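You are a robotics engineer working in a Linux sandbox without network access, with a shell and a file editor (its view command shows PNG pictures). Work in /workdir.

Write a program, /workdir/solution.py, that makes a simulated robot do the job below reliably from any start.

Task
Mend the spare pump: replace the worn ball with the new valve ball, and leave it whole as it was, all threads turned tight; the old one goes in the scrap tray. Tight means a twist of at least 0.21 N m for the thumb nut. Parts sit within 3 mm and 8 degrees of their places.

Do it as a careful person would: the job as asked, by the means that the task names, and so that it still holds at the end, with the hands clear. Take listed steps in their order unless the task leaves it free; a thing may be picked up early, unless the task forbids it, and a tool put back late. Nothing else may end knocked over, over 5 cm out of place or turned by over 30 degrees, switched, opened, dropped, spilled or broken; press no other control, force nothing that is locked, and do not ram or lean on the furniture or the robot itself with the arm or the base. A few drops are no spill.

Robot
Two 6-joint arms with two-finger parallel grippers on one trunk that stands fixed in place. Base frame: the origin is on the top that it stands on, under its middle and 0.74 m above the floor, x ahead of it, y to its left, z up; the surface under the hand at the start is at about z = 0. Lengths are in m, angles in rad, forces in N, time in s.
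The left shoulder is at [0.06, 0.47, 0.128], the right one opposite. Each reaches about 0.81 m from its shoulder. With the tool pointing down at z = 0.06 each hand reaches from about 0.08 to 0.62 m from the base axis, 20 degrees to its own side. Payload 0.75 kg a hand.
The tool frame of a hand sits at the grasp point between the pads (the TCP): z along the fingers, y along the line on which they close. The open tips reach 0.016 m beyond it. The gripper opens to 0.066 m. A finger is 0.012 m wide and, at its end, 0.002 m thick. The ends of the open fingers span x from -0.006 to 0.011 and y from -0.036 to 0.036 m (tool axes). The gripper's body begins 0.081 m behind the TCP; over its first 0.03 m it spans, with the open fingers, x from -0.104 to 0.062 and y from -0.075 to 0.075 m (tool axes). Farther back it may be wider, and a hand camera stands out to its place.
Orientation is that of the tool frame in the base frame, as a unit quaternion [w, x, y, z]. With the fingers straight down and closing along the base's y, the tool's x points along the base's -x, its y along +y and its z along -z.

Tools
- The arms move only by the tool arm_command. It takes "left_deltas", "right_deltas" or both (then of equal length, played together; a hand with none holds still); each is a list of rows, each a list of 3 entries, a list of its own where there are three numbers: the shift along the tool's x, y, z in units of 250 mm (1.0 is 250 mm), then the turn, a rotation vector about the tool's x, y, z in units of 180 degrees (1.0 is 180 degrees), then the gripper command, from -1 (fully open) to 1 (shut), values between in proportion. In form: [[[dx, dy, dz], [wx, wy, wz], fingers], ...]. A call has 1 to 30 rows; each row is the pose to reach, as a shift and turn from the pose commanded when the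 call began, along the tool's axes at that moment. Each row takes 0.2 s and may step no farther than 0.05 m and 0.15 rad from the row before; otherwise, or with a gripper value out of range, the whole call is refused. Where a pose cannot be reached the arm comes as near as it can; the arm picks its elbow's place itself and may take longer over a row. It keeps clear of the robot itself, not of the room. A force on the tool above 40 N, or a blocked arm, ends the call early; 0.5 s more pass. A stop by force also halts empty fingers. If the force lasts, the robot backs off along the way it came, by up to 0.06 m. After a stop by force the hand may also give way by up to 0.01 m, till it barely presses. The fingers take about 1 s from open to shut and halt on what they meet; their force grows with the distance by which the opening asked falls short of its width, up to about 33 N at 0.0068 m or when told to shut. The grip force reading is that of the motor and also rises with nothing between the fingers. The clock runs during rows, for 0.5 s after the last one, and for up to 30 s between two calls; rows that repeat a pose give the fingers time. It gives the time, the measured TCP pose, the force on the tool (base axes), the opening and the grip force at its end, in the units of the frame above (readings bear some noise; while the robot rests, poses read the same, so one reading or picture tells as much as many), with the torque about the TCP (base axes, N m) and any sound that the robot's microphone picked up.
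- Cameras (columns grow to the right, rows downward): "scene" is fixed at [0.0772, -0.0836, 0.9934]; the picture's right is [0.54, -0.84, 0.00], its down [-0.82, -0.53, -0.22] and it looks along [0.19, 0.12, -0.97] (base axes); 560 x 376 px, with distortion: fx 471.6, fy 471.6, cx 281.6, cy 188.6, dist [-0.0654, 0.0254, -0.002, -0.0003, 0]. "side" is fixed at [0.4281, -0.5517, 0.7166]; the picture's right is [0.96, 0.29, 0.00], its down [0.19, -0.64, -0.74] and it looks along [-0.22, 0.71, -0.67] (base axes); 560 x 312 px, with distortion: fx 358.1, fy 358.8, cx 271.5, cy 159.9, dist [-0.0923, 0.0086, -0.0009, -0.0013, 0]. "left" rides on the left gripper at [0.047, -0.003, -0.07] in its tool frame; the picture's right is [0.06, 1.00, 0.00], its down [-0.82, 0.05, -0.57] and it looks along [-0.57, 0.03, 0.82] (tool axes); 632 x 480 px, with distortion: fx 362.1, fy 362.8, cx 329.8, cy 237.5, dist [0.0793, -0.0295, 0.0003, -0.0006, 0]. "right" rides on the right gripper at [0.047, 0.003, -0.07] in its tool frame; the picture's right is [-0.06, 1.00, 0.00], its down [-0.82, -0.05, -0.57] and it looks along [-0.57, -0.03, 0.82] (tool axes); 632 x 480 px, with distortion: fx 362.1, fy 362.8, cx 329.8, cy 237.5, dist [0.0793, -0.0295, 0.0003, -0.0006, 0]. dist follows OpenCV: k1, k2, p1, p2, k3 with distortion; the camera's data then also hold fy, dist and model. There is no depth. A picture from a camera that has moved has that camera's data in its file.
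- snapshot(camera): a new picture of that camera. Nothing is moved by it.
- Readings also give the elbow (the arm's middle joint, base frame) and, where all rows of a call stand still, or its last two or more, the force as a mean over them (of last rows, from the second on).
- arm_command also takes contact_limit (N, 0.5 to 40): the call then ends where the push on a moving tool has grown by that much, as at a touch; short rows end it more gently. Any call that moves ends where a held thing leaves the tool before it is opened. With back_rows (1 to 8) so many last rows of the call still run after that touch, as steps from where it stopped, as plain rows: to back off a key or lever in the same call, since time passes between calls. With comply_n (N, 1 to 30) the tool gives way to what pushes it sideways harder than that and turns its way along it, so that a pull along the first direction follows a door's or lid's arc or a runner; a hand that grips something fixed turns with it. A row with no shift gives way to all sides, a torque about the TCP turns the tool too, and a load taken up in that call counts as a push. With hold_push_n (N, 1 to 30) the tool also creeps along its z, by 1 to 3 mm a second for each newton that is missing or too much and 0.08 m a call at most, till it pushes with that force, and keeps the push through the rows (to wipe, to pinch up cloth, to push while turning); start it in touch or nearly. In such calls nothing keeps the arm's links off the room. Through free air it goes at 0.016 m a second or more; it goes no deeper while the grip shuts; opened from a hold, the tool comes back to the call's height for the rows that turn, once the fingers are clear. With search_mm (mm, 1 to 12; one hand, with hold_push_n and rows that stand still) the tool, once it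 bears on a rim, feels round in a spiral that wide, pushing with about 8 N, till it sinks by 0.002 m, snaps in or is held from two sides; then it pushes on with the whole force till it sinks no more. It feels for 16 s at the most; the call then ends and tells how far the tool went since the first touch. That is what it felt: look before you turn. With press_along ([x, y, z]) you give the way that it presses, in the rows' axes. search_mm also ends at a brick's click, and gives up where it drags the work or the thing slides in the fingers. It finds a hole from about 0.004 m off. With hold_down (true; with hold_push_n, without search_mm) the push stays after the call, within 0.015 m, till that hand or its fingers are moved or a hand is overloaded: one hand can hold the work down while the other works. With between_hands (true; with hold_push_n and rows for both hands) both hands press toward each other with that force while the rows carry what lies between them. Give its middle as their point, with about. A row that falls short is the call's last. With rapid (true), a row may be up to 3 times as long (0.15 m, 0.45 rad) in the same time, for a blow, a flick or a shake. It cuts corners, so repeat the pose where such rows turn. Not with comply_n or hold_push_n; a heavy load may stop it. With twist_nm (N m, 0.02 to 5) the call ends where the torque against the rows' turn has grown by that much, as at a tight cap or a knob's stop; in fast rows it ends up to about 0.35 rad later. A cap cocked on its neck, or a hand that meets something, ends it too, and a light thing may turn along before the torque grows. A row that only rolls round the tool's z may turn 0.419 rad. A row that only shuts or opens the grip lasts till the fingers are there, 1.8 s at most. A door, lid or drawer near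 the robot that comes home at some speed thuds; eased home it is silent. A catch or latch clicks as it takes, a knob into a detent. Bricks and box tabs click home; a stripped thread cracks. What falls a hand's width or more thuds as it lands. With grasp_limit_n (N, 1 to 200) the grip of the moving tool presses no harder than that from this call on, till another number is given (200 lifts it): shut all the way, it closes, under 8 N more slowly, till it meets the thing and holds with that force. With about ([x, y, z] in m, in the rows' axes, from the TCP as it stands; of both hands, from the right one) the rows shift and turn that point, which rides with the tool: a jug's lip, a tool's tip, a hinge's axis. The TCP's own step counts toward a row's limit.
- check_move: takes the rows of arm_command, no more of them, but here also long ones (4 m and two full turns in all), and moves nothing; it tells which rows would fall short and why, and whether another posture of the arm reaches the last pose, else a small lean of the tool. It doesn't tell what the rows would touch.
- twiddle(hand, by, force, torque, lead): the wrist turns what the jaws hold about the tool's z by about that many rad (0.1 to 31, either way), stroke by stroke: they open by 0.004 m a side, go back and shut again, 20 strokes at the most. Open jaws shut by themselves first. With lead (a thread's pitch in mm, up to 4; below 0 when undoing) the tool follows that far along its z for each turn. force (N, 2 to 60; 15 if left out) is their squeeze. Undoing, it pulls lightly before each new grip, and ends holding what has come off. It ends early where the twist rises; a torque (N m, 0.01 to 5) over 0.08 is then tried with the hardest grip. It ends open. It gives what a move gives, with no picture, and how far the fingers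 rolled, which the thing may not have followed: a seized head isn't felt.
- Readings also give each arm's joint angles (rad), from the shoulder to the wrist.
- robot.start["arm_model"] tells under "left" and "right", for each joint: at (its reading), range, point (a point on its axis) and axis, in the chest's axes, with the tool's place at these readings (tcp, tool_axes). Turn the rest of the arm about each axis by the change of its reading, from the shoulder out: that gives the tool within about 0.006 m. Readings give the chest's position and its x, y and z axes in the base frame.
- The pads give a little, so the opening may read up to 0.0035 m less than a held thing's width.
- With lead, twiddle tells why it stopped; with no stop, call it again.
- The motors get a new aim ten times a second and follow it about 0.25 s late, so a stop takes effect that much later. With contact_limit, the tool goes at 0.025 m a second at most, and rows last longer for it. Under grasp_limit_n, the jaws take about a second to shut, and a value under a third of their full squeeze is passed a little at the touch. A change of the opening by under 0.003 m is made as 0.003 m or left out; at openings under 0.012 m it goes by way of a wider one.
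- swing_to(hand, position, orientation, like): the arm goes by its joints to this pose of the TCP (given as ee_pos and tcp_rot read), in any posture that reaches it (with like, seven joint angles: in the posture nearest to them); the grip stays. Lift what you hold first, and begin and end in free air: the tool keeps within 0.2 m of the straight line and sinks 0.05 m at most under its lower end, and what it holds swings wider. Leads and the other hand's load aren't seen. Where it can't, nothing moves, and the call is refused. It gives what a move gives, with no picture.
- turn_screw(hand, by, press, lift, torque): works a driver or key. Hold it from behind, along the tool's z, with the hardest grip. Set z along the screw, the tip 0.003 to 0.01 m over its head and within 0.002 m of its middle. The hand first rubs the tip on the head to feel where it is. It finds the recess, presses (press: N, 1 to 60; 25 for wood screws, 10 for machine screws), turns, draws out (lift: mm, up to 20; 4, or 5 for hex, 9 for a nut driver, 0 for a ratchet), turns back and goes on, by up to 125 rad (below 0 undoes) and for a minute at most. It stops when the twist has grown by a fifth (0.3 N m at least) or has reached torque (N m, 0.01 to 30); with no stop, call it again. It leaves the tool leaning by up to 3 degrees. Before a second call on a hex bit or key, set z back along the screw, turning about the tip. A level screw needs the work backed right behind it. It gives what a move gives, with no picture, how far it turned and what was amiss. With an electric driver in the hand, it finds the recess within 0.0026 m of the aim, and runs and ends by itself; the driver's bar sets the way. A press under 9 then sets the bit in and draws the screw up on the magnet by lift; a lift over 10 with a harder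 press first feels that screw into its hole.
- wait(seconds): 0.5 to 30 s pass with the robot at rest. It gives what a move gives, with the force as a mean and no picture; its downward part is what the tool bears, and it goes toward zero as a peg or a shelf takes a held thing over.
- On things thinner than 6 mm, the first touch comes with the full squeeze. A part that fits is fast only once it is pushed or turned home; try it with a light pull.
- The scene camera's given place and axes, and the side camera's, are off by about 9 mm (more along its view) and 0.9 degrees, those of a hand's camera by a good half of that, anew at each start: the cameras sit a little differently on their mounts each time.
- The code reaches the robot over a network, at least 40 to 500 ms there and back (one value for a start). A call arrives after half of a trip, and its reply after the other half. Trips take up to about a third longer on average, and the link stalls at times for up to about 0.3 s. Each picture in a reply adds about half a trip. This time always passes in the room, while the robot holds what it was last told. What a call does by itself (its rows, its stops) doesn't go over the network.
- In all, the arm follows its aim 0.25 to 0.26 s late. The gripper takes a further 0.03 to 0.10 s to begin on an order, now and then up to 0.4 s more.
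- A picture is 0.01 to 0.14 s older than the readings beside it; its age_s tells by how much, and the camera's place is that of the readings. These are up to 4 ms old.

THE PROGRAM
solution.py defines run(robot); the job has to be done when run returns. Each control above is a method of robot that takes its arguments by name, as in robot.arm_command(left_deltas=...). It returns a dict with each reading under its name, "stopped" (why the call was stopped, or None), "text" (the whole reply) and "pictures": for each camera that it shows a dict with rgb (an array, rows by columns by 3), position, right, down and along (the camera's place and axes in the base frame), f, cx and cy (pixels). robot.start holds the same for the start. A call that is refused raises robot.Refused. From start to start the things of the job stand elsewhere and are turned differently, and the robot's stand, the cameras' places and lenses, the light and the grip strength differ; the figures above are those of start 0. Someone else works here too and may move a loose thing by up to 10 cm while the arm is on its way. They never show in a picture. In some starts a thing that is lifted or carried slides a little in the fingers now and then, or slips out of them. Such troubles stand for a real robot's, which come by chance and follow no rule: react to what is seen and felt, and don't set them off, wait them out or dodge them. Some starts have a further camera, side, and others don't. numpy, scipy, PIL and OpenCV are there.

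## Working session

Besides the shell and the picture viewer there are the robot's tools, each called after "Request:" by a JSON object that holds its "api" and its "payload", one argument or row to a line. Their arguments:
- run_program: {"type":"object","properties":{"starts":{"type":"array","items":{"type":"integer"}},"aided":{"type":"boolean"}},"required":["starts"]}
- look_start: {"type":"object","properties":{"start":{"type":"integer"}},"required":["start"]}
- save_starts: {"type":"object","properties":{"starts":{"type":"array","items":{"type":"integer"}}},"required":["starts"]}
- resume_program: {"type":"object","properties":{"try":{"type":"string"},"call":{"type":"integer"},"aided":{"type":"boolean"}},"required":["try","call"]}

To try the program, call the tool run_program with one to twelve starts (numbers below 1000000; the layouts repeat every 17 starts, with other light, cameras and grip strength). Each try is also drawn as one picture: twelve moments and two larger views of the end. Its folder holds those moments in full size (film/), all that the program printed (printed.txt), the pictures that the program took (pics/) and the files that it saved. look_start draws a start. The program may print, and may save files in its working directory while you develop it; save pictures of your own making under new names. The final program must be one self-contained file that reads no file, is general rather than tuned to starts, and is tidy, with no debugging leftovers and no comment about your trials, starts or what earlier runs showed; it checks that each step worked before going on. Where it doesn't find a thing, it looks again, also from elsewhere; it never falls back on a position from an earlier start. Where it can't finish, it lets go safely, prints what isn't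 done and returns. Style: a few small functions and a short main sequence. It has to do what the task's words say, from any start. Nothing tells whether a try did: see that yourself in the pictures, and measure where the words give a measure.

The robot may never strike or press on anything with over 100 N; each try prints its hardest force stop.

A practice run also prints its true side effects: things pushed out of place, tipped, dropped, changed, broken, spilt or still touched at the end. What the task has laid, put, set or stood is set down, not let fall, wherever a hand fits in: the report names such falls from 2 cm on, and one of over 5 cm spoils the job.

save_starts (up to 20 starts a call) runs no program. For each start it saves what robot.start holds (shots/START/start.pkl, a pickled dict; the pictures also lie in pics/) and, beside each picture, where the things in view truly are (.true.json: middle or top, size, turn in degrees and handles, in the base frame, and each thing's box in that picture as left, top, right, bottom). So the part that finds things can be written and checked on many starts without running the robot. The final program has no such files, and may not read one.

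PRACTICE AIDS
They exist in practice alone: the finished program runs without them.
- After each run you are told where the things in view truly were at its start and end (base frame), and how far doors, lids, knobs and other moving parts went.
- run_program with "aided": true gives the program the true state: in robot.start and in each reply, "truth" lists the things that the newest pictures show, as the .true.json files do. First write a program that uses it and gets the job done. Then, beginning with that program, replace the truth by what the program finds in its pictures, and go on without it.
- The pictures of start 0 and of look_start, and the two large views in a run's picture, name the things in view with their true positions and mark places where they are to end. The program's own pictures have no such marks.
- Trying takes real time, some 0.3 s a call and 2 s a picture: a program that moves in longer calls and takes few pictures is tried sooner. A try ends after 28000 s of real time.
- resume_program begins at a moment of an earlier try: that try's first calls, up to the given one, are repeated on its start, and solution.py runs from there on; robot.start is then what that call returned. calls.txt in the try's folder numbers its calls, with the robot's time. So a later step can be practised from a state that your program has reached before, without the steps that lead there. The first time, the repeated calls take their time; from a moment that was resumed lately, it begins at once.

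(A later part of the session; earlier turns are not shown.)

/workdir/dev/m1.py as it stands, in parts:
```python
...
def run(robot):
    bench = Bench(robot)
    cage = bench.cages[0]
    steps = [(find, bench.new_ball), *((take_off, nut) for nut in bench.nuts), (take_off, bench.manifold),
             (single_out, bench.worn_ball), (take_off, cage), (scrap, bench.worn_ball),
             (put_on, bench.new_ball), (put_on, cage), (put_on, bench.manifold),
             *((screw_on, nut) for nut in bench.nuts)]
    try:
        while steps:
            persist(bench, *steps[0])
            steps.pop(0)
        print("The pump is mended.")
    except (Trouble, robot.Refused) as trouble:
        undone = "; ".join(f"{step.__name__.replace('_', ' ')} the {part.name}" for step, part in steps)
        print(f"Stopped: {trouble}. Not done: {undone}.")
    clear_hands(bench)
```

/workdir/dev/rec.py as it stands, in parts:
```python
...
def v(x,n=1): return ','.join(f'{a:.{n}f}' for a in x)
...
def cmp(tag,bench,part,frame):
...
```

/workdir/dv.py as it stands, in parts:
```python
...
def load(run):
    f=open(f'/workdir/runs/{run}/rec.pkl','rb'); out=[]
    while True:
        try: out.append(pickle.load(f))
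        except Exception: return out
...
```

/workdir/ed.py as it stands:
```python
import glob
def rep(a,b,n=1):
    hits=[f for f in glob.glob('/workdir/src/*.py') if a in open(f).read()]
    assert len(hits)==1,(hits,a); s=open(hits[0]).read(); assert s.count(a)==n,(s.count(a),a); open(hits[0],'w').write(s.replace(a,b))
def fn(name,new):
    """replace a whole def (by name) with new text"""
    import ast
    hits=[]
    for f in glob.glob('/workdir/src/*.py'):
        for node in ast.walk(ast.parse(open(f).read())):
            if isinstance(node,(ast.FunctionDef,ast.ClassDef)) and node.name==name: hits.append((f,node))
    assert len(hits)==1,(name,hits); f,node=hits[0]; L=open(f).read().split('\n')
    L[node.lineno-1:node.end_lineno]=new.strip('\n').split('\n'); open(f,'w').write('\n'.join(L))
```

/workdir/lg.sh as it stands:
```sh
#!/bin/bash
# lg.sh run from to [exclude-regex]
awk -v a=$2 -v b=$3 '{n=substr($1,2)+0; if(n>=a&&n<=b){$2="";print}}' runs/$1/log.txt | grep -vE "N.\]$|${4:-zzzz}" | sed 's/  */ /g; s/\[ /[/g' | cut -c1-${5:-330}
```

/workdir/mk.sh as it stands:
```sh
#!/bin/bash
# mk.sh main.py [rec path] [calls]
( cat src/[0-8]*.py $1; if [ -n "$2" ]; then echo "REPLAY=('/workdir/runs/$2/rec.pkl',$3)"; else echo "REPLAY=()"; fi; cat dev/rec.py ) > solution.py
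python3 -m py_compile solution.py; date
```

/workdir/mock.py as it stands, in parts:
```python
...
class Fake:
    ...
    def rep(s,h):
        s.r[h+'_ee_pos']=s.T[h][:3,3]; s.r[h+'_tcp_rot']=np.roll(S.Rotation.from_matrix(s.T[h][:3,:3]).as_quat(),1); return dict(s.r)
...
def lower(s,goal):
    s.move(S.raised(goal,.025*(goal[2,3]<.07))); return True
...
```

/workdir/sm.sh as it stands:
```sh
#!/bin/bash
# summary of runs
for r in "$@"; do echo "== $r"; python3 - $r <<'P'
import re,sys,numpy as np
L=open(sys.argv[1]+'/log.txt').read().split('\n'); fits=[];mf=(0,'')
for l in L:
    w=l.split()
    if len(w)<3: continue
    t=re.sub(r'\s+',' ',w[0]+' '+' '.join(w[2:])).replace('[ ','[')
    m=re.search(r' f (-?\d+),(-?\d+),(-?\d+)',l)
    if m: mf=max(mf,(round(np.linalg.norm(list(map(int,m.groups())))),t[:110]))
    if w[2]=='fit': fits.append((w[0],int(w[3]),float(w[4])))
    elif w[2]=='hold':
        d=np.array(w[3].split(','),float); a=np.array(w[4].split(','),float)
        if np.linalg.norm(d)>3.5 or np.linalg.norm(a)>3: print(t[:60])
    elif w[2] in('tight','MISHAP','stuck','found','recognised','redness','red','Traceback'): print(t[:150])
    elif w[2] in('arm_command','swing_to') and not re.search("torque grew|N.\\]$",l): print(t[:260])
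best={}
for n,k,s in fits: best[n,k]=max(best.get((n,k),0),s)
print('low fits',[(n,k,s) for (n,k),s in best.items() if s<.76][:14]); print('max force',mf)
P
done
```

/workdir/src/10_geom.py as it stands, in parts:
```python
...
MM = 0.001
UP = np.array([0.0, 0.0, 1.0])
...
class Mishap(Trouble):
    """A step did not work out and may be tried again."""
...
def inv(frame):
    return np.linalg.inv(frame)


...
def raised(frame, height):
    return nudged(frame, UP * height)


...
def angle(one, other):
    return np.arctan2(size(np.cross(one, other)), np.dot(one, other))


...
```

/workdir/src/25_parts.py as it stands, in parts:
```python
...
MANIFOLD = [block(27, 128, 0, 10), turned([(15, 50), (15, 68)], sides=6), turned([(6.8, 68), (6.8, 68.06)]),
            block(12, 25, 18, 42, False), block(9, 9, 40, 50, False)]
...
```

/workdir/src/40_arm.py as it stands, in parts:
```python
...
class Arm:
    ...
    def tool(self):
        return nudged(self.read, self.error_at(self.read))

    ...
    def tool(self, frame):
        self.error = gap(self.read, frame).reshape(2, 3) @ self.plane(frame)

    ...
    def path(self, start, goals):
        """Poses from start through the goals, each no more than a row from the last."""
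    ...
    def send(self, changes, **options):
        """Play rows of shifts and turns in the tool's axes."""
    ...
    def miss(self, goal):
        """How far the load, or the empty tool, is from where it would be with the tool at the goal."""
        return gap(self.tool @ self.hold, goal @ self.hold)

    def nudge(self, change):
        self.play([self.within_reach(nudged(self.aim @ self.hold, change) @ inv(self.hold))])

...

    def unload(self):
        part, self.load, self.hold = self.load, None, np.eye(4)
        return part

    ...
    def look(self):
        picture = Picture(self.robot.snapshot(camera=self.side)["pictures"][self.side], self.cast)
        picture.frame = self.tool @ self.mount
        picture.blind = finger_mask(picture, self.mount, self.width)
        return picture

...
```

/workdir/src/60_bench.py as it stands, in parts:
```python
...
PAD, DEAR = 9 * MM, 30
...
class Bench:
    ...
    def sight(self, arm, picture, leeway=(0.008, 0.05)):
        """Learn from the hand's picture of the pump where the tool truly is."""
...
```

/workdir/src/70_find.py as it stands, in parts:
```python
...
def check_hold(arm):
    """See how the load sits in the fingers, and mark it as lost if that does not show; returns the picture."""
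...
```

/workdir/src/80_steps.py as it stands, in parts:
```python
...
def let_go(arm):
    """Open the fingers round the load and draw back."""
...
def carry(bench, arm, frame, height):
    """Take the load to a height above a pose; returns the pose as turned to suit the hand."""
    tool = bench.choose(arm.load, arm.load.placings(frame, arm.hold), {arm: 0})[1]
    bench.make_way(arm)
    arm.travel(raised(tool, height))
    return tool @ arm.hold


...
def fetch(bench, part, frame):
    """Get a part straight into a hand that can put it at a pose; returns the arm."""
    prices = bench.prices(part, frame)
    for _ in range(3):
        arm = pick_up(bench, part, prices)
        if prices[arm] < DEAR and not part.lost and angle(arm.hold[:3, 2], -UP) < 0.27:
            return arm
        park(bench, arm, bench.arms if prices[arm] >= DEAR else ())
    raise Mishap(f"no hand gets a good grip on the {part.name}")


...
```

```bash
cd /workdir && cat > /tmp/e.py <<'E'
import sys; sys.path.insert(0,'/workdir')
from ed import *
fn('insert','''
def line_up(bench, arm):
    """Bring the load just above its place on the pump; returns the pose that it is to have there.

    The manifold hides the pump from the hand's camera, so it is held a little aside for the first look.
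    """
    part = arm.load
    frame = carry(bench, arm, bench.pump @ part.place, part.entry + 0.028)
    if part.shape is MANIFOLD:
        arm.nudge(arm.tool[:3, 0] * (-0.028, -0.028, 0))
    bench.sight(arm, check_hold(arm), (0.004, 0.03))
    for height in (0.015, 0.006):
        goal = raised(frame, part.entry + height) @ inv(arm.hold)
        if not arm.holds_straight():
            break
        arm.nudge(arm.miss(goal) * (1, 1, 0, 1, 1, 1))
        arm.lower(goal)
        with contextlib.suppress(Mishap):
            bench.sight(arm, check_hold(arm), (0.002, 0.01))
        cmp('held', bench, part, arm.tool @ arm.hold)  #D
    if not arm.holds_straight():
        raise Mishap(f"the {part.name} has shifted in the fingers")
    return frame


def insert(bench, arm, short):
    """Lower the load into its place on the pump, or to that far short of it, and let go."""
    part, frame = arm.load, line_up(bench, arm)
    arm.lower(raised(frame, short - 0.008) @ inv(arm.hold))
    for feel in (False, True, True, None):
        if (arm.tool @ arm.hold)[2, 3] < frame[2, 3] + short + 2.8 * MM:
            return let_go(arm)
        if feel:
            arm.send(np.zeros((5, 6)), hold_push_n=5, search_mm=4)
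        check_hold(arm)
        cmp('stuck', bench, part, arm.tool @ arm.hold)  #D
    raise Mishap(f"the {part.name} does not go into its place")
''')
rep('''    def unload(self):''','''    def holds_straight(self):
        return not self.load.lost and angle(self.hold[:3, 2], -UP) < 0.28

    def unload(self):''')
rep("prices[arm] < DEAR and not part.lost and angle(arm.hold[:3, 2], -UP) < 0.27:","prices[arm] < DEAR and arm.holds_straight():")
E
python3 /tmp/e.py; sed -i 's/\*((screw_on, nut) for nut in bench.nuts)\]/*((screw_on, nut) for nut in (*bench.nuts, bench.nuts[0]))]/' dev/m1.py; grep -n screw_on dev/m1.py; sed -i 's/^S.locate=.*/S.locate=lambda p,sh,seen,*a: loc(p,sh,seen,*a) if p.rgb.shape[1]!=632 else seen/' mock.py; ./mk.sh dev/m1.py && python3 mock.py 13 | cut -c1-600
```

```text
43:             *((screw_on, nut) for nut in (*bench.nuts, bench.nuts[0]))]
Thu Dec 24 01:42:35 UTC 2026
13 The pump is mended.
wall 15 cpu 15 01:42:50
free manifold [('left', ([0.05 , 0.195]), 30, (0.005))];free left nut [('left', ([0.32, 0.43]), 0, (0.03))];free right nut [('right', ([ 0.2 , -0.18]), 0, (0.03))];manifold left 6.2 [-0. -0. 67.];manifold left 3.4 [ -0. 0. 122.];free cage [('right', ([ 0.11, -0.18]), 0, (0.03))];worn ball left 9.4 [-0. -0. -6.];worn ball left 9.6 [ 0. 0. -32.];worn ball left 10.0 [ -0. -0. -32.];new ball right 9.2 [31. 18. 34.];new ball right 8.4 [-0. 0. 4.];new ball right 9.7 [ 0. -0. 4.];manifold left 3.1 [ -0. 0. -58.];manifold left 6.4 [ -0. 0. -113.];
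```

Request:
{"api": "run_program", "payload": {
  "starts": [104,105,106,108,110,111,112,113],
  "aided": true
}}

```text
start 104: the program ran to its end; ended at 755 s after 587 calls; force stops 0; side effects: none; picture: runs/013_start104/film.png
truly, at the start (base frame, m): valve ball middle [0.379, 0.056, 0.011], turned -167.0 degrees; manifold middle [0.285, -0.04, 0.122], turned -90.0 degrees; thumb nut middle [0.285, 0.07, 0.11], turned -90.0 degrees; thumb nut middle [0.285, -0.15, 0.11], turned -90.0 degrees; pump scrap top [0.321, 0.213, 0.004], turned 69.0 degrees; scrap tray middle [0.321, 0.213, 0.015], turned 69.0 degrees; ball rest middle [0.365, -0.29, 0.006], turned -90.0 degrees; leaflet middle [0.55, -0.064, 0.133], turned -97.0 degrees
truly, at the end (base frame, m): manifold middle [0.286, -0.041, 0.122], turned -90.0 degrees; thumb nut middle [0.285, 0.07, 0.11], turned -174.0 degrees; thumb nut middle [0.285, -0.15, 0.11], turned -97.0 degrees; worn ball middle [0.316, 0.216, 0.015], turned -56.0 degrees; pump scrap top [0.322, 0.212, 0.004], turned 69.0 degrees; ball rest middle [0.365, -0.29, 0.006], turned -90.0 degrees; scrap tray middle [0.322, 0.212, 0.015], turned 69.0 degrees; sealed spares carton middle [0.645, -0.405, 0.015], turned -94.0 degrees; sealed lacquer tin middle [0.655, 0.49, 0.039], turned -45.0 degrees
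The pump is mended.
wall 1004 cpu 24 02:00:10

start 105: the program ran to its end; ended at 756 s after 577 calls; force stops 0; side effects: none; picture: runs/013_start105/film.png
truly, at the start (base frame, m): valve ball middle [0.195, -0.158, 0.011], turned -2.0 degrees; manifold middle [0.285, -0.04, 0.122], turned -90.0 degrees; thumb nut middle [0.285, 0.07, 0.11], turned -90.0 degrees; thumb nut middle [0.285, -0.15, 0.11], turned -90.0 degrees; pump scrap top [0.32, 0.238, 0.004], turned -71.0 degrees; scrap tray middle [0.32, 0.238, 0.015], turned -71.0 degrees; ball rest middle [0.365, -0.29, 0.006], turned -90.0 degrees; leaflet middle [0.603, -0.008, 0.133], turned -85.0 degrees
truly, at the end (base frame, m): valve ball middle [0.286, -0.085, 0.108], turned 48.0 degrees; manifold middle [0.285, -0.041, 0.122], turned -90.0 degrees; thumb nut middle [0.285, 0.07, 0.11], turned 163.0 degrees; thumb nut middle [0.285, -0.15, 0.11], turned -107.0 degrees; worn ball middle [0.325, 0.237, 0.015], turned -14.0 degrees; pump scrap top [0.322, 0.237, 0.004], turned -71.0 degrees; ball rest middle [0.365, -0.29, 0.006], turned -90.0 degrees; scrap tray middle [0.322, 0.237, 0.015], turned -71.0 degrees; sealed spares carton middle [0.645, -0.405, 0.015], turned -94.0 degrees; sealed lacquer tin middle [0.655, 0.49, 0.039], turned -45.0 degrees
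The pump is mended.
wall 981 cpu 27 01:59:46

start 106: the program ran to its end; ended at 573 s after 416 calls; force stops 0; side effects: none; picture: runs/013_start106/film.png
truly, at the start (base frame, m): valve ball middle [0.393, 0.041, 0.011], turned 95.0 degrees; manifold middle [0.235, 0.01, 0.122], turned -90.0 degrees; thumb nut middle [0.235, 0.12, 0.11], turned -90.0 degrees; thumb nut middle [0.235, -0.1, 0.11], turned -90.0 degrees; pump scrap top [0.293, 0.223, 0.004], turned -62.0 degrees; scrap tray middle [0.293, 0.223, 0.015], turned -62.0 degrees; ball rest middle [0.315, -0.24, 0.006], turned -90.0 degrees; leaflet middle [0.536, 0.063, 0.133], turned -90.0 degrees
truly, at the end (base frame, m): valve ball middle [0.236, -0.035, 0.108], turned 112.0 degrees; manifold middle [0.236, 0.011, 0.122], turned -90.0 degrees; thumb nut middle [0.354, 0.111, 0.013], turned 172.0 degrees; thumb nut middle [0.204, -0.231, 0.012], turned -162.0 degrees; worn ball middle [0.295, 0.228, 0.015], turned 14.0 degrees; pump scrap top [0.293, 0.223, 0.004], turned -62.0 degrees; ball rest middle [0.315, -0.24, 0.006], turned -90.0 degrees; scrap tray middle [0.293, 0.223, 0.015], turned -62.0 degrees; sealed spares carton middle [0.595, 0.375, 0.015], turned -84.0 degrees; sealed spares carton middle [0.595, -0.355, 0.015], turned -94.0 degrees; sealed lacquer tin middle [0.605, 0.54, 0.039], turned -45.0 degrees; painted swatch middle [0.615, -0.51, 0.009], turned -120.0 degrees
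Mishap: the left nut slipped out of the fingers.
Mishap: the left nut does not stand where it was put.
REFUSED arm_command row 1 steps farther than a row can; nothing moved
Stopped: row 1 steps farther than a row can; nothing moved. Not done: screw on the left nut; screw on the right nut; screw on the left nut.
wall 693 cpu 22 01:55:27

start 108: the program ran to its end; ended at 783 s after 598 calls; force stops 0; side effects: none; picture: runs/013_start108/film.png
truly, at the start (base frame, m): valve ball middle [0.38, -0.078, 0.011], turned -170.0 degrees; manifold middle [0.235, 0.01, 0.122], turned -90.0 degrees; thumb nut middle [0.235, 0.12, 0.11], turned -90.0 degrees; thumb nut middle [0.235, -0.1, 0.11], turned -90.0 degrees; pump scrap top [0.324, 0.236, 0.004], turned 66.0 degrees; scrap tray middle [0.324, 0.236, 0.015], turned 66.0 degrees; leaflet middle [0.53, 0.008, 0.133], turned -94.0 degrees; ball rest middle [0.315, -0.24, 0.006], turned -90.0 degrees
truly, at the end (base frame, m): valve ball middle [0.235, -0.035, 0.108], turned 174.0 degrees; manifold middle [0.235, 0.011, 0.122], turned -91.0 degrees; thumb nut middle [0.235, 0.12, 0.11], turned -158.0 degrees; thumb nut middle [0.235, -0.1, 0.11], turned -105.0 degrees; worn ball middle [0.33, 0.246, 0.015], turned -41.0 degrees; pump scrap top [0.325, 0.236, 0.004], turned 66.0 degrees; ball rest middle [0.315, -0.24, 0.006], turned -90.0 degrees; scrap tray middle [0.325, 0.236, 0.015], turned 66.0 degrees; sealed spares carton middle [0.595, 0.375, 0.015], turned -84.0 degrees; sealed spares carton middle [0.595, -0.355, 0.015], turned -94.0 degrees; sealed lacquer tin middle [0.605, 0.54, 0.039], turned -45.0 degrees; painted swatch middle [0.615, -0.51, 0.009], turned -120.0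 degrees
The pump is mended.
wall 992 cpu 24 02:00:25

start 110: the program ran to its end; ended at 772 s after 581 calls; force stops 0; side effects: none; picture: runs/013_start110/film.png
truly, at the start (base frame, m): valve ball middle [0.36, 0.009, 0.011], turned -64.0 degrees; manifold middle [0.235, 0.01, 0.122], turned -90.0 degrees; thumb nut middle [0.235, 0.12, 0.11], turned -90.0 degrees; thumb nut middle [0.235, -0.1, 0.11], turned -90.0 degrees; pump scrap top [0.271, 0.222, 0.004], turned 19.0 degrees; scrap tray middle [0.271, 0.222, 0.015], turned 19.0 degrees; ball rest middle [0.315, -0.24, 0.006], turned -90.0 degrees; leaflet middle [0.541, -0.01, 0.133], turned -79.0 degrees
truly, at the end (base frame, m): valve ball middle [0.235, -0.035, 0.108], turned -79.0 degrees; manifold middle [0.236, 0.01, 0.122], turned -90.0 degrees; thumb nut middle [0.235, 0.12, 0.11], turned -142.0 degrees; thumb nut middle [0.235, -0.1, 0.11], turned 134.0 degrees; worn ball middle [0.269, 0.223, 0.015], turned -70.0 degrees; pump scrap top [0.271, 0.222, 0.004], turned 19.0 degrees; ball rest middle [0.315, -0.24, 0.006], turned -90.0 degrees; scrap tray middle [0.271, 0.222, 0.015], turned 19.0 degrees; sealed spares carton middle [0.595, 0.375, 0.015], turned -84.0 degrees; sealed spares carton middle [0.595, -0.355, 0.015], turned -94.0 degrees; sealed lacquer tin middle [0.605, 0.54, 0.039], turned -45.0 degrees; painted swatch middle [0.615, -0.51, 0.009], turned -120.0 degrees
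The pump is mended.
wall 985 cpu 27 02:00:17

start 111: the program ran to its end; ended at 995 s after 694 calls; force stops 0; side effects: none; picture: runs/013_start111/film.png
truly, at the start (base frame, m): valve ball middle [0.326, -0.143, 0.011], turned -38.0 degrees; manifold middle [0.185, 0.06, 0.122], turned -90.0 degrees; thumb nut middle [0.185, 0.17, 0.11], turned -90.0 degrees; thumb nut middle [0.185, -0.05, 0.11], turned -90.0 degrees; pump scrap top [0.325, 0.073, 0.004], turned -65.0 degrees; scrap tray middle [0.325, 0.073, 0.015], turned -65.0 degrees; ball rest middle [0.265, -0.19, 0.006], turned -90.0 degrees; leaflet middle [0.515, 0.089, 0.133], turned -89.0 degrees
truly, at the end (base frame, m): valve ball middle [0.185, 0.014, 0.108], turned 24.0 degrees; manifold middle [0.185, 0.059, 0.122], turned -91.0 degrees; thumb nut middle [0.185, 0.17, 0.11], turned -146.0 degrees; thumb nut middle [0.185, -0.05, 0.11], turned -111.0 degrees; worn ball middle [0.324, 0.079, 0.015], turned 8.0 degrees; pump scrap top [0.328, 0.07, 0.004], turned -65.0 degrees; ball rest middle [0.265, -0.19, 0.006], turned -90.0 degrees; sealed spares carton middle [0.545, 0.425, 0.015], turned -84.0 degrees; sealed spares carton middle [0.545, -0.305, 0.015], turned -94.0 degrees; painted swatch middle [0.565, -0.46, 0.009], turned -120.0 degrees; sealed lacquer tin middle [0.555, 0.59, 0.039], turned -45.0 degrees; scrap tray middle [0.328, 0.07, 0.015], turned -65.0 degrees; sealed lacquer tin middle [0.555, -0.69, 0.039], turned -113.0 degrees; leaflet middle [0.515, 0.089, 0.133], turned -89.0 degrees
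Mishap: the right nut slipped out of the fingers.
Mishap: the right nut does not stand where it was put.
The pump is mended.
wall 1318 cpu 37 02:05:23

start 112: the program ran to its end; ended at 888 s after 576 calls; force stops 0; side effects: none; picture: runs/013_start112/film.png
truly, at the start (base frame, m): valve ball middle [0.447, -0.164, 0.011], turned 161.0 degrees; manifold middle [0.285, -0.04, 0.122], turned -90.0 degrees; thumb nut middle [0.285, 0.07, 0.11], turned -90.0 degrees; thumb nut middle [0.285, -0.15, 0.11], turned -90.0 degrees; pump scrap top [0.392, 0.197, 0.004], turned -147.0 degrees; scrap tray middle [0.392, 0.197, 0.015], turned -147.0 degrees; ball rest middle [0.365, -0.29, 0.006], turned -90.0 degrees; leaflet middle [0.6, -0.042, 0.133], turned -87.0 degrees
truly, at the end (base frame, m): manifold middle [0.286, -0.039, 0.122], turned -90.0 degrees; thumb nut middle [0.285, 0.07, 0.11], turned -139.0 degrees; thumb nut middle [0.285, -0.15, 0.11], turned -106.0 degrees; worn ball middle [0.395, 0.197, 0.015], turned -89.0 degrees; pump scrap top [0.392, 0.197, 0.004], turned -147.0 degrees; ball rest middle [0.365, -0.29, 0.006], turned -90.0 degrees; scrap tray middle [0.392, 0.197, 0.015], turned -147.0 degrees; sealed spares carton middle [0.645, -0.405, 0.015], turned -94.0 degrees; sealed lacquer tin middle [0.655, 0.49, 0.039], turned -45.0 degrees
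The pump is mended.
wall 1143 cpu 26 02:02:24

start 113: the program ran to its end; ended at 831 s after 581 calls; force stops 0; side effects: none; picture: runs/013_start113/film.png
truly, at the start (base frame, m): valve ball middle [0.175, -0.164, 0.011], turned -114.0 degrees; manifold middle [0.285, -0.04, 0.122], turned -90.0 degrees; thumb nut middle [0.285, 0.07, 0.11], turned -90.0 degrees; thumb nut middle [0.285, -0.15, 0.11], turned -90.0 degrees; pump scrap top [0.322, 0.16, 0.004], turned -2.0 degrees; scrap tray middle [0.322, 0.16, 0.015], turned -2.0 degrees; ball rest middle [0.365, -0.29, 0.006], turned -90.0 degrees; leaflet middle [0.566, -0.029, 0.133], turned -71.0 degrees
truly, at the end (base frame, m): valve ball middle [0.285, -0.085, 0.108], turned -158.0 degrees; manifold middle [0.285, -0.039, 0.122], turned -90.0 degrees; thumb nut middle [0.285, 0.07, 0.11], turned -151.0 degrees; thumb nut middle [0.285, -0.15, 0.11], turned -97.0 degrees; worn ball middle [0.323, 0.155, 0.015], turned -124.0 degrees; pump scrap top [0.322, 0.16, 0.004], turned -2.0 degrees; ball rest middle [0.365, -0.29, 0.006], turned -90.0 degrees; scrap tray middle [0.322, 0.16, 0.015], turned -2.0 degrees; sealed spares carton middle [0.645, -0.405, 0.015], turned -94.0 degrees; sealed lacquer tin middle [0.655, 0.49, 0.039], turned -45.0 degrees
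The pump is mended.
wall 1048 cpu 24 02:01:24
```

```bash
cd /workdir; ./sm.sh runs/013*
```

```text
== runs/013_start104
#64 hold 0.7,0.3,2.8 -0.9,3.3,0.1 [-0.058 0.0032 -0.9983 -0.
#182 redness [np.float32(-0.6310463), np.float32(0.3831761)]
#238 red 9670 1.0
#250 red 2366 1.0
#398 stuck left nut [0.2 111.1 113.3] tilt [1.1 -2.2] yaw 179.9 true [1. 109. 123.] 2
#399 arm_command ['the left tool went since the first touch: [0.0003, -0.0003, -0.0004]']
#400 stuck left nut [0.3 111.5 106.4] tilt [0. -0.9] yaw 178.9 true [0. 110. 118.] 0
#455 tight [0. 0.31 0.32 0.38 0.43]
#489 stuck right nut [0.1 -108.5 112.9] tilt [0.4 0.6] yaw -134.8 true [1. -110. 125.] 0
#490 arm_command ['the right tool went since the first touch: [-0.0009, -0.0002, -0.007]', 'stopped in row 5 (right hand): it sank and bears again, or is held from two sides; the commanded pose is now the measured one']
#491 stuck right nut [-0.8 -109. 105.6] tilt [0.3 1.1] yaw -134.8 true [0. -110. 118.] 0
#553 tight [0. 0.27 0.24 0.26 0.23 0.17 0.07 0.09 0.19 0.2 0.22 0.29 0.36 0.32 0.45]
#581 tight [0. 0.19 0.27 0.38 0.5 ]
low fits [('#164', 7, 0.74), ('#474', 23, 0.74), ('#496', 26, 0.72), ('#561', 26, 0.75)]
max force (21, '#209 lower -0.5,0.3,-22.5 -0.0,0.3,0.1 r z24.1 lag 1,1,4 f -2,0,21 tq 0.02 w 31.6')
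== runs/013_start105
#184 redness [np.float32(-0.60199666), np.float32(0.4088372)]
#241 red 9656 1.0
#253 red 2128 1.0
#265 hold -0.6,-4.6,0.7 -0.0,0.0,-0.0 [-0.1989 -0.0121 -0.97
#456 tight [0. 0.18 0.28 0.32 0.31 0.29 0.36 0.41]
#543 tight [0. 0.3 0.4 0.44]
#571 tight [0. 0.08 0.15 0.2 0.26 0.32 0.41]
low fits [('#78', 3, 0.7), ('#278', 1, 0.74), ('#343', 13, 0.68)]
max force (18, '#402 lower 0.2,-1.2,-8.4 -0.2,-0.1,-0.4 l z133.1 lag -1,3,2 f -3,7,16 tq 0.02 w 26.7')
== runs/013_start106
#188 redness [np.float32(-0.5835142), np.float32(0.39685822)]
#234 red 9717 1.0
#246 red 2095 1.0
#375 arm_command ['stopped in row 5 (left hand): the held thing left the tool; the commanded pose is now the measured one']
#375 MISHAP the left nut slipped out of the fingers
#380 recognised left nut 0.8306779733525101
#380 found left nut [186.5 124.7 24.4] tilt [2. -0.4] yaw -0.0 true [190. 125. 12.] 180
#400 arm_command ['left hand out of reach, approached as far as the arm can: row 6 (row 6: joint 5 at its end (1 is at the shoulder); short by 0.031 m and 0.105 rad)']
#412 MISHAP the left nut does not stand where it was put
#413 arm_command ['left hand out of reach, approached as far as the arm can: row 6 (row 6: joint 5 at its end (1 is at the shoulder); short by 0.012 m and 0.105 rad)']
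low fits [('#81', 3, 0.74), ('#260', 1, 0.71), ('#292', 2, 0.75), ('#396', 3, 0.7), ('#398', 3, 0.67), ('#401', 3, 0.72), ('#412', 3, 0.44)]
max force (24, '#52 lift 0.1,-0.5,-1.1 -0.7,-0.5,-0.1 l z132.2 lag -1,2,-20 f 2,-3,-24 tq -0.02 w 26.4')
== runs/013_start108
#190 redness [np.float32(-0.5327921), np.float32(0.3839749)]
#242 red 9855 1.0
#255 red 2128 1.0
#401 stuck left nut [-0.6 110.1 111.7] tilt [-0.1 -0. ] yaw -179.9 true [0. 113. 126.] 0
#402 arm_command ['the left tool went since the first touch: [-0.0006, -0.0023, -0.0084]', 'stopped in row 5 (left hand): it sank and bears again, or is held from two sides; the commanded pose is now the measured one']
#403 stuck left nut [-0.6 107.5 103. ] tilt [-0.1 0.3] yaw -179.9 true [0. 110. 118.] 0
#464 tight [0. 0.21 0.17 0.13 0.22 0.24 0.25 0.29 0.31 0.33 0.32 0.33 0.4 ]
#555 tight [0. 0.19 0.28 0.34 0.34 0.42]
#592 tight [0. 0.31 0.33 0.3 0.24 0.21 0.1 0.13 0.17 0.23 0.26 0.32 0.34 0.37 0.39]
low fits [('#386', 20, 0.75), ('#397', 20, 0.73), ('#505', 26, 0.71)]
max force (17, '#55 lift -0.1,-0.0,-0.1 0.0,0.0,-0.1 l z131.1 lag -2,1,-16 f 1,-4,-17 tq 0.05 w 26.4')
== runs/013_start110
#187 redness [np.float32(-0.54161763), np.float32(0.38482833)]
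#237 red 9775 1.0
#249 red 2198 1.0
#455 tight [0. 0.3 0.27 0.34 0.35 0.43]
#470 recognised right nut 0.8674698795180723
#470 found right nut [-86.2 -203.7 -0.1] tilt [-0.3 -3.3] yaw 0.3 true [-86. -206. 12.] 0
#548 tight [0. 0.14 0.26 0.25 0.33 0.38 0.4 ]
#575 tight [0. 0.25 0.34 0.33 0.39]
low fits [('#13', 3, 0.73), ('#237', 1, 0.74), ('#406', 3, 0.71), ('#408', 3, 0.72), ('#410', 3, 0.73), ('#463', 3, 0.74), ('#465', 3, 0), ('#483', 23, 0.75), ('#556', 3, 0.74), ('#558', 3, 0.71), ('#579', 3, 0.75)]
max force (20, '#75 lower 0.1,0.6,-24.7 0.1,-0.1,-0.2 l z25.6 lag -1,0,2 f -2,4,20 tq 0.02 w 26.3')
== runs/013_start111
#185 redness [np.float32(-0.613973), np.float32(0.40642583)]
#238 red 9869 1.0
#252 red 2618 1.0
#399 stuck left nut [-0.4 110.7 113.5] tilt [0.1 -0.1] yaw -165.1 true [1. 110. 125.] 1
#400 arm_command ['the left tool went since the first touch: [-0.001, 0.0, -0.007]', 'stopped in row 5 (left hand): it sank and bears again, or is held from two sides; the commanded pose is now the measured one']
#401 stuck left nut [-1.2 111.4 106.1] tilt [-0.5 -1.3] yaw -165.0 true [0. 110. 118.] 0
#463 tight [0. 0.26 0.33 0.32 0.34 0.27 0.3 0.27 0.24 0.16 0.17 0.12 0.17 0.26 0.26 0.33 0.34 0.43]
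#482 arm_command ['stopped in row 5 (right hand): the held thing left the tool; the commanded pose is now the measured one']
#482 MISHAP the right nut slipped out of the fingers
#487 recognised right nut 0.8877005347593583
#487 found right nut [-119. -268.8 21.9] tilt [0.4 1.3] yaw 0.0 true [-125. -268. 12.] 180
#521 MISHAP the right nut does not stand where it was put
#526 recognised right nut 0.916030534351145
#526 found right nut [171. -136.1 8.3] tilt [1.1 53.7] yaw 88.9 true [170. -127. 13.] 68
#590 stuck right nut [-0.3 -111. 115.1] tilt [0. 0.5] yaw 164.9 true [-1. -113. 126.] 1
#591 arm_command ['the left tool went since the first touch: [0.0018, 0.0008, -0.0077]', 'stopped in row 5 (left hand): it sank and bears again, or is held from two sides; the commanded pose is now the measured one']
#592 hold 1.2,0.2,-0.1 -0.3,3.5,-0.1 [-0.0744 -0.028 -0.9968
#592 stuck right nut [1.4 -108.6 107.5] tilt [0.3 -3.4] yaw 165.0 true [0. -111. 119.] 6
#656 tight [0. 0.31 0.31 0.29 0.23 0.24 0.22 0.16 0.15 0.09 0.21 0.23 0.29 0.36 0.45]
#688 tight [0. 0.27 0.43 0.42]
low fits [('#284', 11, 0.75), ('#340', 13, 0.7), ('#342', 13, 0), ('#406', 23, 0.72), ('#503', 3, 0.75), ('#505', 3, 0.71), ('#521', 3, 0.51), ('#541', 3, 0.74), ('#543', 3, 0.68), ('#592', 3, 0.66), ('#597', 26, 0.69), ('#597', 3, 0.73), ('#602', 26, 0.73), ('#664', 26, 0.74)]
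max force (18, '#175 lower -0.5,0.6,-22.4 0.2,0.1,0.1 l z63.7 lag -0,-1,3 f -3,-0,18 tq 0.05 w 29.2')
== runs/013_start112
#169 hold 0.5,0.4,8.0 -0.2,0.1,-0.1 [-0.0015 -0.0091 -1. 0.0
#190 redness [np.float32(-0.57906806), np.float32(0.39501882)]
#241 red 10990 1.0
#252 red 2226 1.0
#458 tight [0. 0.01 0.15 0.24 0.29 0.34 0.34 0.42]
#543 tight [0. 0.33 0.34 0.37 0.42]
#570 tight [0. 0.19 0.22 0.33 0.41]
low fits [('#268', 1, 0.71), ('#271', 1, 0.74), ('#339', 7, 0.74), ('#341', 7, 0.74), ('#346', 13, 0.74), ('#387', 20, 0.72), ('#389', 20, 0.75), ('#391', 20, 0.73), ('#408', 23, 0.69), ('#498', 26, 0.71), ('#500', 26, 0.71), ('#502', 26, 0.72), ('#547', 26, 0.75)]
max force (20, '#76 lower -1.2,0.7,-23.8 0.2,0.1,-0.1 l z23.0 lag -0,-1,4 f -1,3,20 tq -0.02 w 26.4')
== runs/013_start113
#185 redness [np.float32(-0.6404809), np.float32(0.41297865)]
#230 red 9182 1.0
#243 red 2128 1.0
#334 hold 0.0,-0.0,5.0 -0.0,0.1,-0.2 [0.0061 0.0018 -1. 0. -
#347 stuck manifold [0.5 0.2 114.7] tilt [-0.1 -0.4] yaw 0.3 true [2. 2. 148.] 0
#348 arm_command ['the right tool went since the first touch: [0.0, -0.0021, -0.028]', 'stopped in row 5 (right hand): it sank and bears again, or is held from two sides; the commanded pose is now the measured one']
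#349 hold 3.6,-4.3,-2.6 4.3,2.0,-0.6 [-0.0434 0.0663 -0.9969
#349 stuck manifold [-1.8 -0.8 88.5] tilt [0.3 -0.8] yaw -0.4 true [0. 1. 122.] 0
#448 tight [0. 0.27 0.29 0.25 0.26 0.2 0.23 0.16 0.13 0.17 0.22 0.27 0.34 0.39]
#541 tight [0. 0.2 0.25 0.31 0.24 0.2 0.19 0.2 0.12 0.2 0.24 0.28 0.37 0.41]
#575 tight [0. 0.28 0.26 0.24 0.2 0.22 0.17 0.13 0.13 0.18 0.3 0.33 0.39]
low fits [('#13', 3, 0.71), ('#15', 3, 0.75), ('#370', 20, 0.71), ('#393', 23, 0.74), ('#395', 23, 0.72), ('#452', 3, 0.75), ('#468', 23, 0.74), ('#549', 3, 0.75), ('#553', 3, 0.75)]
max force (14, '#52 lift 0.1,-0.1,-0.2 -0.2,-0.0,0.0 l z132.0 lag 0,2,-22 f 2,-1,-14 tq 0.05 w 26.4')
```

```bash
cd /workdir && ./lg.sh 013_start106 372 420 'fit|settle' 250; python3 - <<'E'
from dv import *
R=load('013_start106')
for n in (400,413,414,415,416):
    if n<len(R):
        name,kw,r=R[n]; print(n,name,[ (k,np.round(v[0][0],3),np.round(v[0][1],3),len(v)) for k,v in kw.items() if 'deltas' in k], r.get('left_joint angles'), r.get('left_ee_pos'))
print(R[0]['arm_model']['left']['range'])
E
```

```text
#372 spot left nut [148.1 121.1 0.7] tilt [-0.5 -1. ] yaw 165.2 true [152. 123. 12.] 0
#373 grip l z27.0 lag -0,1,-4 f -0,1,6 tq -0.01 w 26.1
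#374 hold 0.1,0.5,0.0 0.6,-0.0,-0.0 [-0.014 0.0044 -0.9999 -0.0011 -0.0001 0.0263]
#374 plan left nut left 6.5 [-1. -0. -13.]
#375 arm_command ['stopped in row 5 (left hand): the held thing left the tool; the commanded pose is now the measured one']
#375 MISHAP the left nut slipped out of the fingers
#380 recognised left nut 0.8306779733525101
#380 found left nut [186.5 124.7 24.4] tilt [2. -0.4] yaw -0.0 true [190. 125. 12.] 180
#380 plan left nut left 81.2 [9. -35. 57.]
#382 spot left nut [192.1 122.1 29.4] tilt [3. 1.4] yaw 0.0 true [190. 125. 12.] 180
#384 spot left nut [190.5 121.3 29.1] tilt [2.8 1.4] yaw 0.0 true [190. 125. 12.] 180
#396 spot left nut [190.4 120.3 28.4] tilt [1.4 1.3] yaw 0.0 true [190. 125. 12.] 180
#397 grip l z22.9 lag -1,0,-8 f 0,-2,1 tq -0.07 w 27.1
#398 hold 0.0,1.3,0.1 -0.5,-0.4,0.4 [0.5778 -0.0012 0.8162 -0.0075 0. -0.0012]
#398 free manifold [('left', array([0.33, 0.45]), 30, np.float64(0.003))]
#398 free left nut [('left', array([0.36 , 0.115]), 0, np.float64(0.006))]
#398 plan left nut left 9.8 [36. -0. -41.]
#400 arm_command ['left hand out of reach, approached as far as the arm can: row 6 (row 6: joint 5 at its end (1 is at the shoulder); short by 0.031 m and 0.105 rad)']
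#401 hold -0.3,0.2,0.4 0.1,-0.1,-0.1 [0.5759 -0.0043 0.8175 -0.0077 0.0002 -0.0008]
#405 lower 0.9,-1.8,-33.1 0.5,1.0,-0.3 l z32.3 lag -3,-1,6 f -4,6,-0 tq -0.04 w 27.1
#406 lower -0.6,-1.1,-30.4 0.5,0.4,-0.1 l z29.6 lag -2,-1,6 f -3,6,1 tq -0.03 w 27.1
#407 lower -1.1,-0.4,-30.2 0.4,0.5,-0.2 l z29.4 lag -1,-1,9 f -4,6,3 tq -0.03 w 27.1
#408 lower -1.0,-0.2,-30.1 0.3,0.3,-0.2 l z29.3 lag -1,-1,12 f -4,7,8 tq -0.03 w 27.1
#410 open l z27.3 lag -1,-0,7 f -2,4,-0 tq -0.02 w 40.9
#412 spot left nut NOT SEEN
#412 MISHAP the left nut does not stand where it was put
#413 arm_command ['left hand out of reach, approached as far as the arm can: row 6 (row 6: joint 5 at its end (1 is at the shoulder); short by 0.012 m and 0.105 rad)']
400 arm_command [('left_deltas', array([ 0.003, -0.013, -0.004]), array([0.002, 0.004, 0.032]), 10)] [1.031, 0.738, 0.0, 0.625, -0.518, 2.192, -0.843] [0.3624, 0.1208, 0.2093]
413 arm_command [('left_deltas', array([ 0.093,  0.   , -0.117]), array([-0.013, -0.013,  0.   ]), 20)] [1.047, 0.735, 0.0, 0.572, -0.471, 2.196, -0.745] [0.3537, 0.1087, 0.2193]
414 arm_command [('left_deltas', array([ 0.011,  0.003, -0.018]), array([-0.004, -0.003,  0.   ]), 17)] [0.185, -0.424, 0.0, 1.84, 0.0, 1.749, 0.145] [0.2789, 0.4294, 0.2728]
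415 swing_to [] [0.206, -0.426, 0.0, 1.854, 0.002, 1.724, 0.202] [0.2803, 0.4235, 0.2693]
[[-3.05433, 3.05433], [-1.81514, 1.22173], [0.0, 0.0], [0.03491, 3.10669], [-3.05433, 3.05433], [-1.8326, 2.19911], [-3.05433, 3.05433]]
```

```bash
cd /workdir && ./lg.sh 013_start111 478 596 'fit|settle|lower' 200
```

```text
#479 spot right nut [-175.2 -275.9 2.8] tilt [0.3 0.9] yaw -134.9 true [-181. -270. 12.] 0
#480 grip r z29.3 lag -1,0,0 f 0,0,10 tq -0.07 w 26.5
#481 hold 0.4,-0.7,0.3 -0.5,0.5,0.0 [-0.0256 -0.0096 -0.9996 0.0013 0.0001 0.0268]
#481 plan right nut right 6.6 [1. -1. 0.]
#482 arm_command ['stopped in row 5 (right hand): the held thing left the tool; the commanded pose is now the measured one']
#482 MISHAP the right nut slipped out of the fingers
#487 recognised right nut 0.8877005347593583
#487 found right nut [-119. -268.8 21.9] tilt [0.4 1.3] yaw 0.0 true [-125. -268. 12.] 180
#487 plan right nut right 78.0 [18. 31. 60.]
#489 spot right nut [-126.7 -284.9 23.3] tilt [-1.6 -1.7] yaw 0.1 true [-125. -268. 12.] 180
#489 plan right nut right 76.8 [18. -31. -64.]
#492 spot right nut [-130.4 -266.8 29.2] tilt [-1.8 1.9] yaw -0.0 true [-125. -268. 12.] 180
#492 plan right nut right 77.5 [-0. -36. 86.]
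#495 spot right nut [-124.8 -265.6 27.2] tilt [-1.5 1.2] yaw -0.0 true [-125. -268. 12.] 180
#497 spot right nut [-125.6 -267. 27.3] tilt [-1.3 1.3] yaw -0.0 true [-125. -268. 12.] 180
#503 spot right nut [-124.1 -268.7 25.9] tilt [-5.1 0.1] yaw 0.0 true [-125. -268. 12.] 180
#504 grip r z20.2 lag -0,-0,1 f -3,1,6 tq -0.01 w 26.9
#505 hold 0.4,-1.6,-0.3 0.0,0.2,0.0 [-0.6607 -0.0107 0.7506 0.0094 0.0005 -0.0007]
#505 free manifold [('left', array([0.32, 0.33]), 0, np.float64(0.02))]
#505 free right nut [('right', array([0.335, -0.075]), 0, np.float64(0.015))]
#505 plan right nut right 3.6 [36. 0. 36.]
#508 hold -0.3,-0.1,-1.5 0.2,2.4,0.2 [-0.6283 -0.0154 0.7778 0.0091 0.0004 -0.0022]
#519 open r z19.5 lag 3,-0,2 f 4,2,5 tq -0.11 w 40.7
#521 spot right nut NOT SEEN
#521 MISHAP the right nut does not stand where it was put
#526 recognised right nut 0.916030534351145
#526 found right nut [171. -136.1 8.3] tilt [1.1 53.7] yaw 88.9 true [170. -127. 13.] 68
#526 plan right nut left 25.4 [-36. 1. -30.]
#530 spot right nut [184.5 -131.3 16. ] tilt [0.4 53.1] yaw 89.7 true [170. -127. 13.] 68
#530 plan right nut left 23.8 [-36. 0. -30.]
#532 spot right nut [183.7 -132. 15.1] tilt [0.9 53. ] yaw 89.1 true [170. -127. 13.] 68
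#534 spot right nut [184.4 -131.1 15.7] tilt [1.6 53.1] yaw 88.5 true [170. -127. 13.] 68
#541 spot right nut [186.1 -130.8 15.5] tilt [0.5 52.5] yaw 89.6 true [170. -127. 13.] 68
#542 grip l z29.0 lag -0,3,-5 f -4,4,2 tq 0.06 w 26.2
#543 hold 0.2,-1.5,0.8 0.5,0.3,0.3 [0.4982 -0.0069 -0.867 -0.0083 0.0001 0.0237]
#543 free manifold [('left', array([0.32, 0.33]), 0, np.float64(0.02))]
#543 free right nut [('left', array([0.24, 0.28]), 0, np.float64(0.007))]
#543 plan right nut left 3.9 [-8. 29. 60.]
#546 hold -1.2,0.1,2.3 -0.0,0.4,-0.0 [0.4921 -0.0072 -0.8705 -0.0095 0.0002 0.026 ]
#554 open l z28.2 lag 2,-1,1 f 1,0,2 tq -0.04 w 41.4
#556 spot right nut [63.3 220.3 -0.6] tilt [-0.3 -1.1] yaw -164.7 true [54. 222. 12.] 0
#558 plan right nut left 3.5 [-0. -0. 2.]
#560 spot right nut [56. 221.3 0.6] tilt [-0.6 -0.5] yaw -164.8 true [54. 222. 12.] 0
#562 spot right nut [57.1 222.2 1. ] tilt [-0.6 -0.7] yaw -164.8 true [54. 222. 12.] 0
#572 spot right nut [57.3 222.8 -0.4] tilt [-0.2 -1.2] yaw -164.7 true [54. 222. 12.] 0
#573 grip l z26.4 lag -3,3,-3 f -0,2,-0 tq 0.04 w 26.2
#574 hold -0.2,-0.6,-0.2 0.3,0.1,-0.0 [-0.0149 -0.0179 -0.9997 -0.0012 0.0003 0.0266]
#574 plan right nut left 8.2 [-1. 1. 3.]
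#576 hold -0.1,0.1,0.0 -0.2,-0.1,0.0 [-0.0128 -0.0221 -0.9997 -0.0013 0.0004 0.0266]
#576 err left -4.1,-2.2,-6.0 4.4,0.8,-4.9
#578 hold 0.0,0.0,-0.0 -0.0,0.0,0.0 [-0.0128 -0.0229 -0.9997 -0.0013 0.0004 0.0266]
#578 err left -3.3,-2.1,-3.1 4.5,0.7,-5.0
#578 held right nut [0.6 -110.3 114.4] tilt [-0. -0.7] yaw 164.8 true [0. -112. 125.] 1
#580 hold 0.0,-0.0,-0.0 -0.0,0.0,-0.0 [-0.0135 -0.023 -0.9996 -0.0012 0.0004 0.0266]
#580 err left -3.4,-2.1,-3.0 4.5,0.7,-5.0
#580 held right nut [0.6 -110.4 114.9] tilt [-0.2 0.1] yaw 164.8 true [0. -112. 126.] 1
#590 hold 0.0,-0.0,-0.0 0.0,0.0,-0.0 [-0.0142 -0.0229 -0.9996 -0.0012 0.0004 0.0266]
#590 stuck right nut [-0.3 -111. 115.1] tilt [0. 0.5] yaw 164.9 true [-1. -113. 126.] 1
#591 arm_command ['the left tool went since the first touch: [0.0018, 0.0008, -0.0077]', 'stopped in row 5 (left hand): it sank and bears again, or is held from two sides; the commanded pose is now th
#592 hold 1.2,0.2,-0.1 -0.3,3.5,-0.1 [-0.0744 -0.028 -0.9968 0. 0.0006 0.0265]
#592 stuck right nut [1.4 -108.6 107.5] tilt [0.3 -3.4] yaw 165.0 true [0. -111. 119.] 6
#594 open l z134.2 lag 0,0,-2 f 0,-1,-0 tq 0.03 w 41.4
#595 plan right nut left 8.8 [-0. 0. -28.]
```

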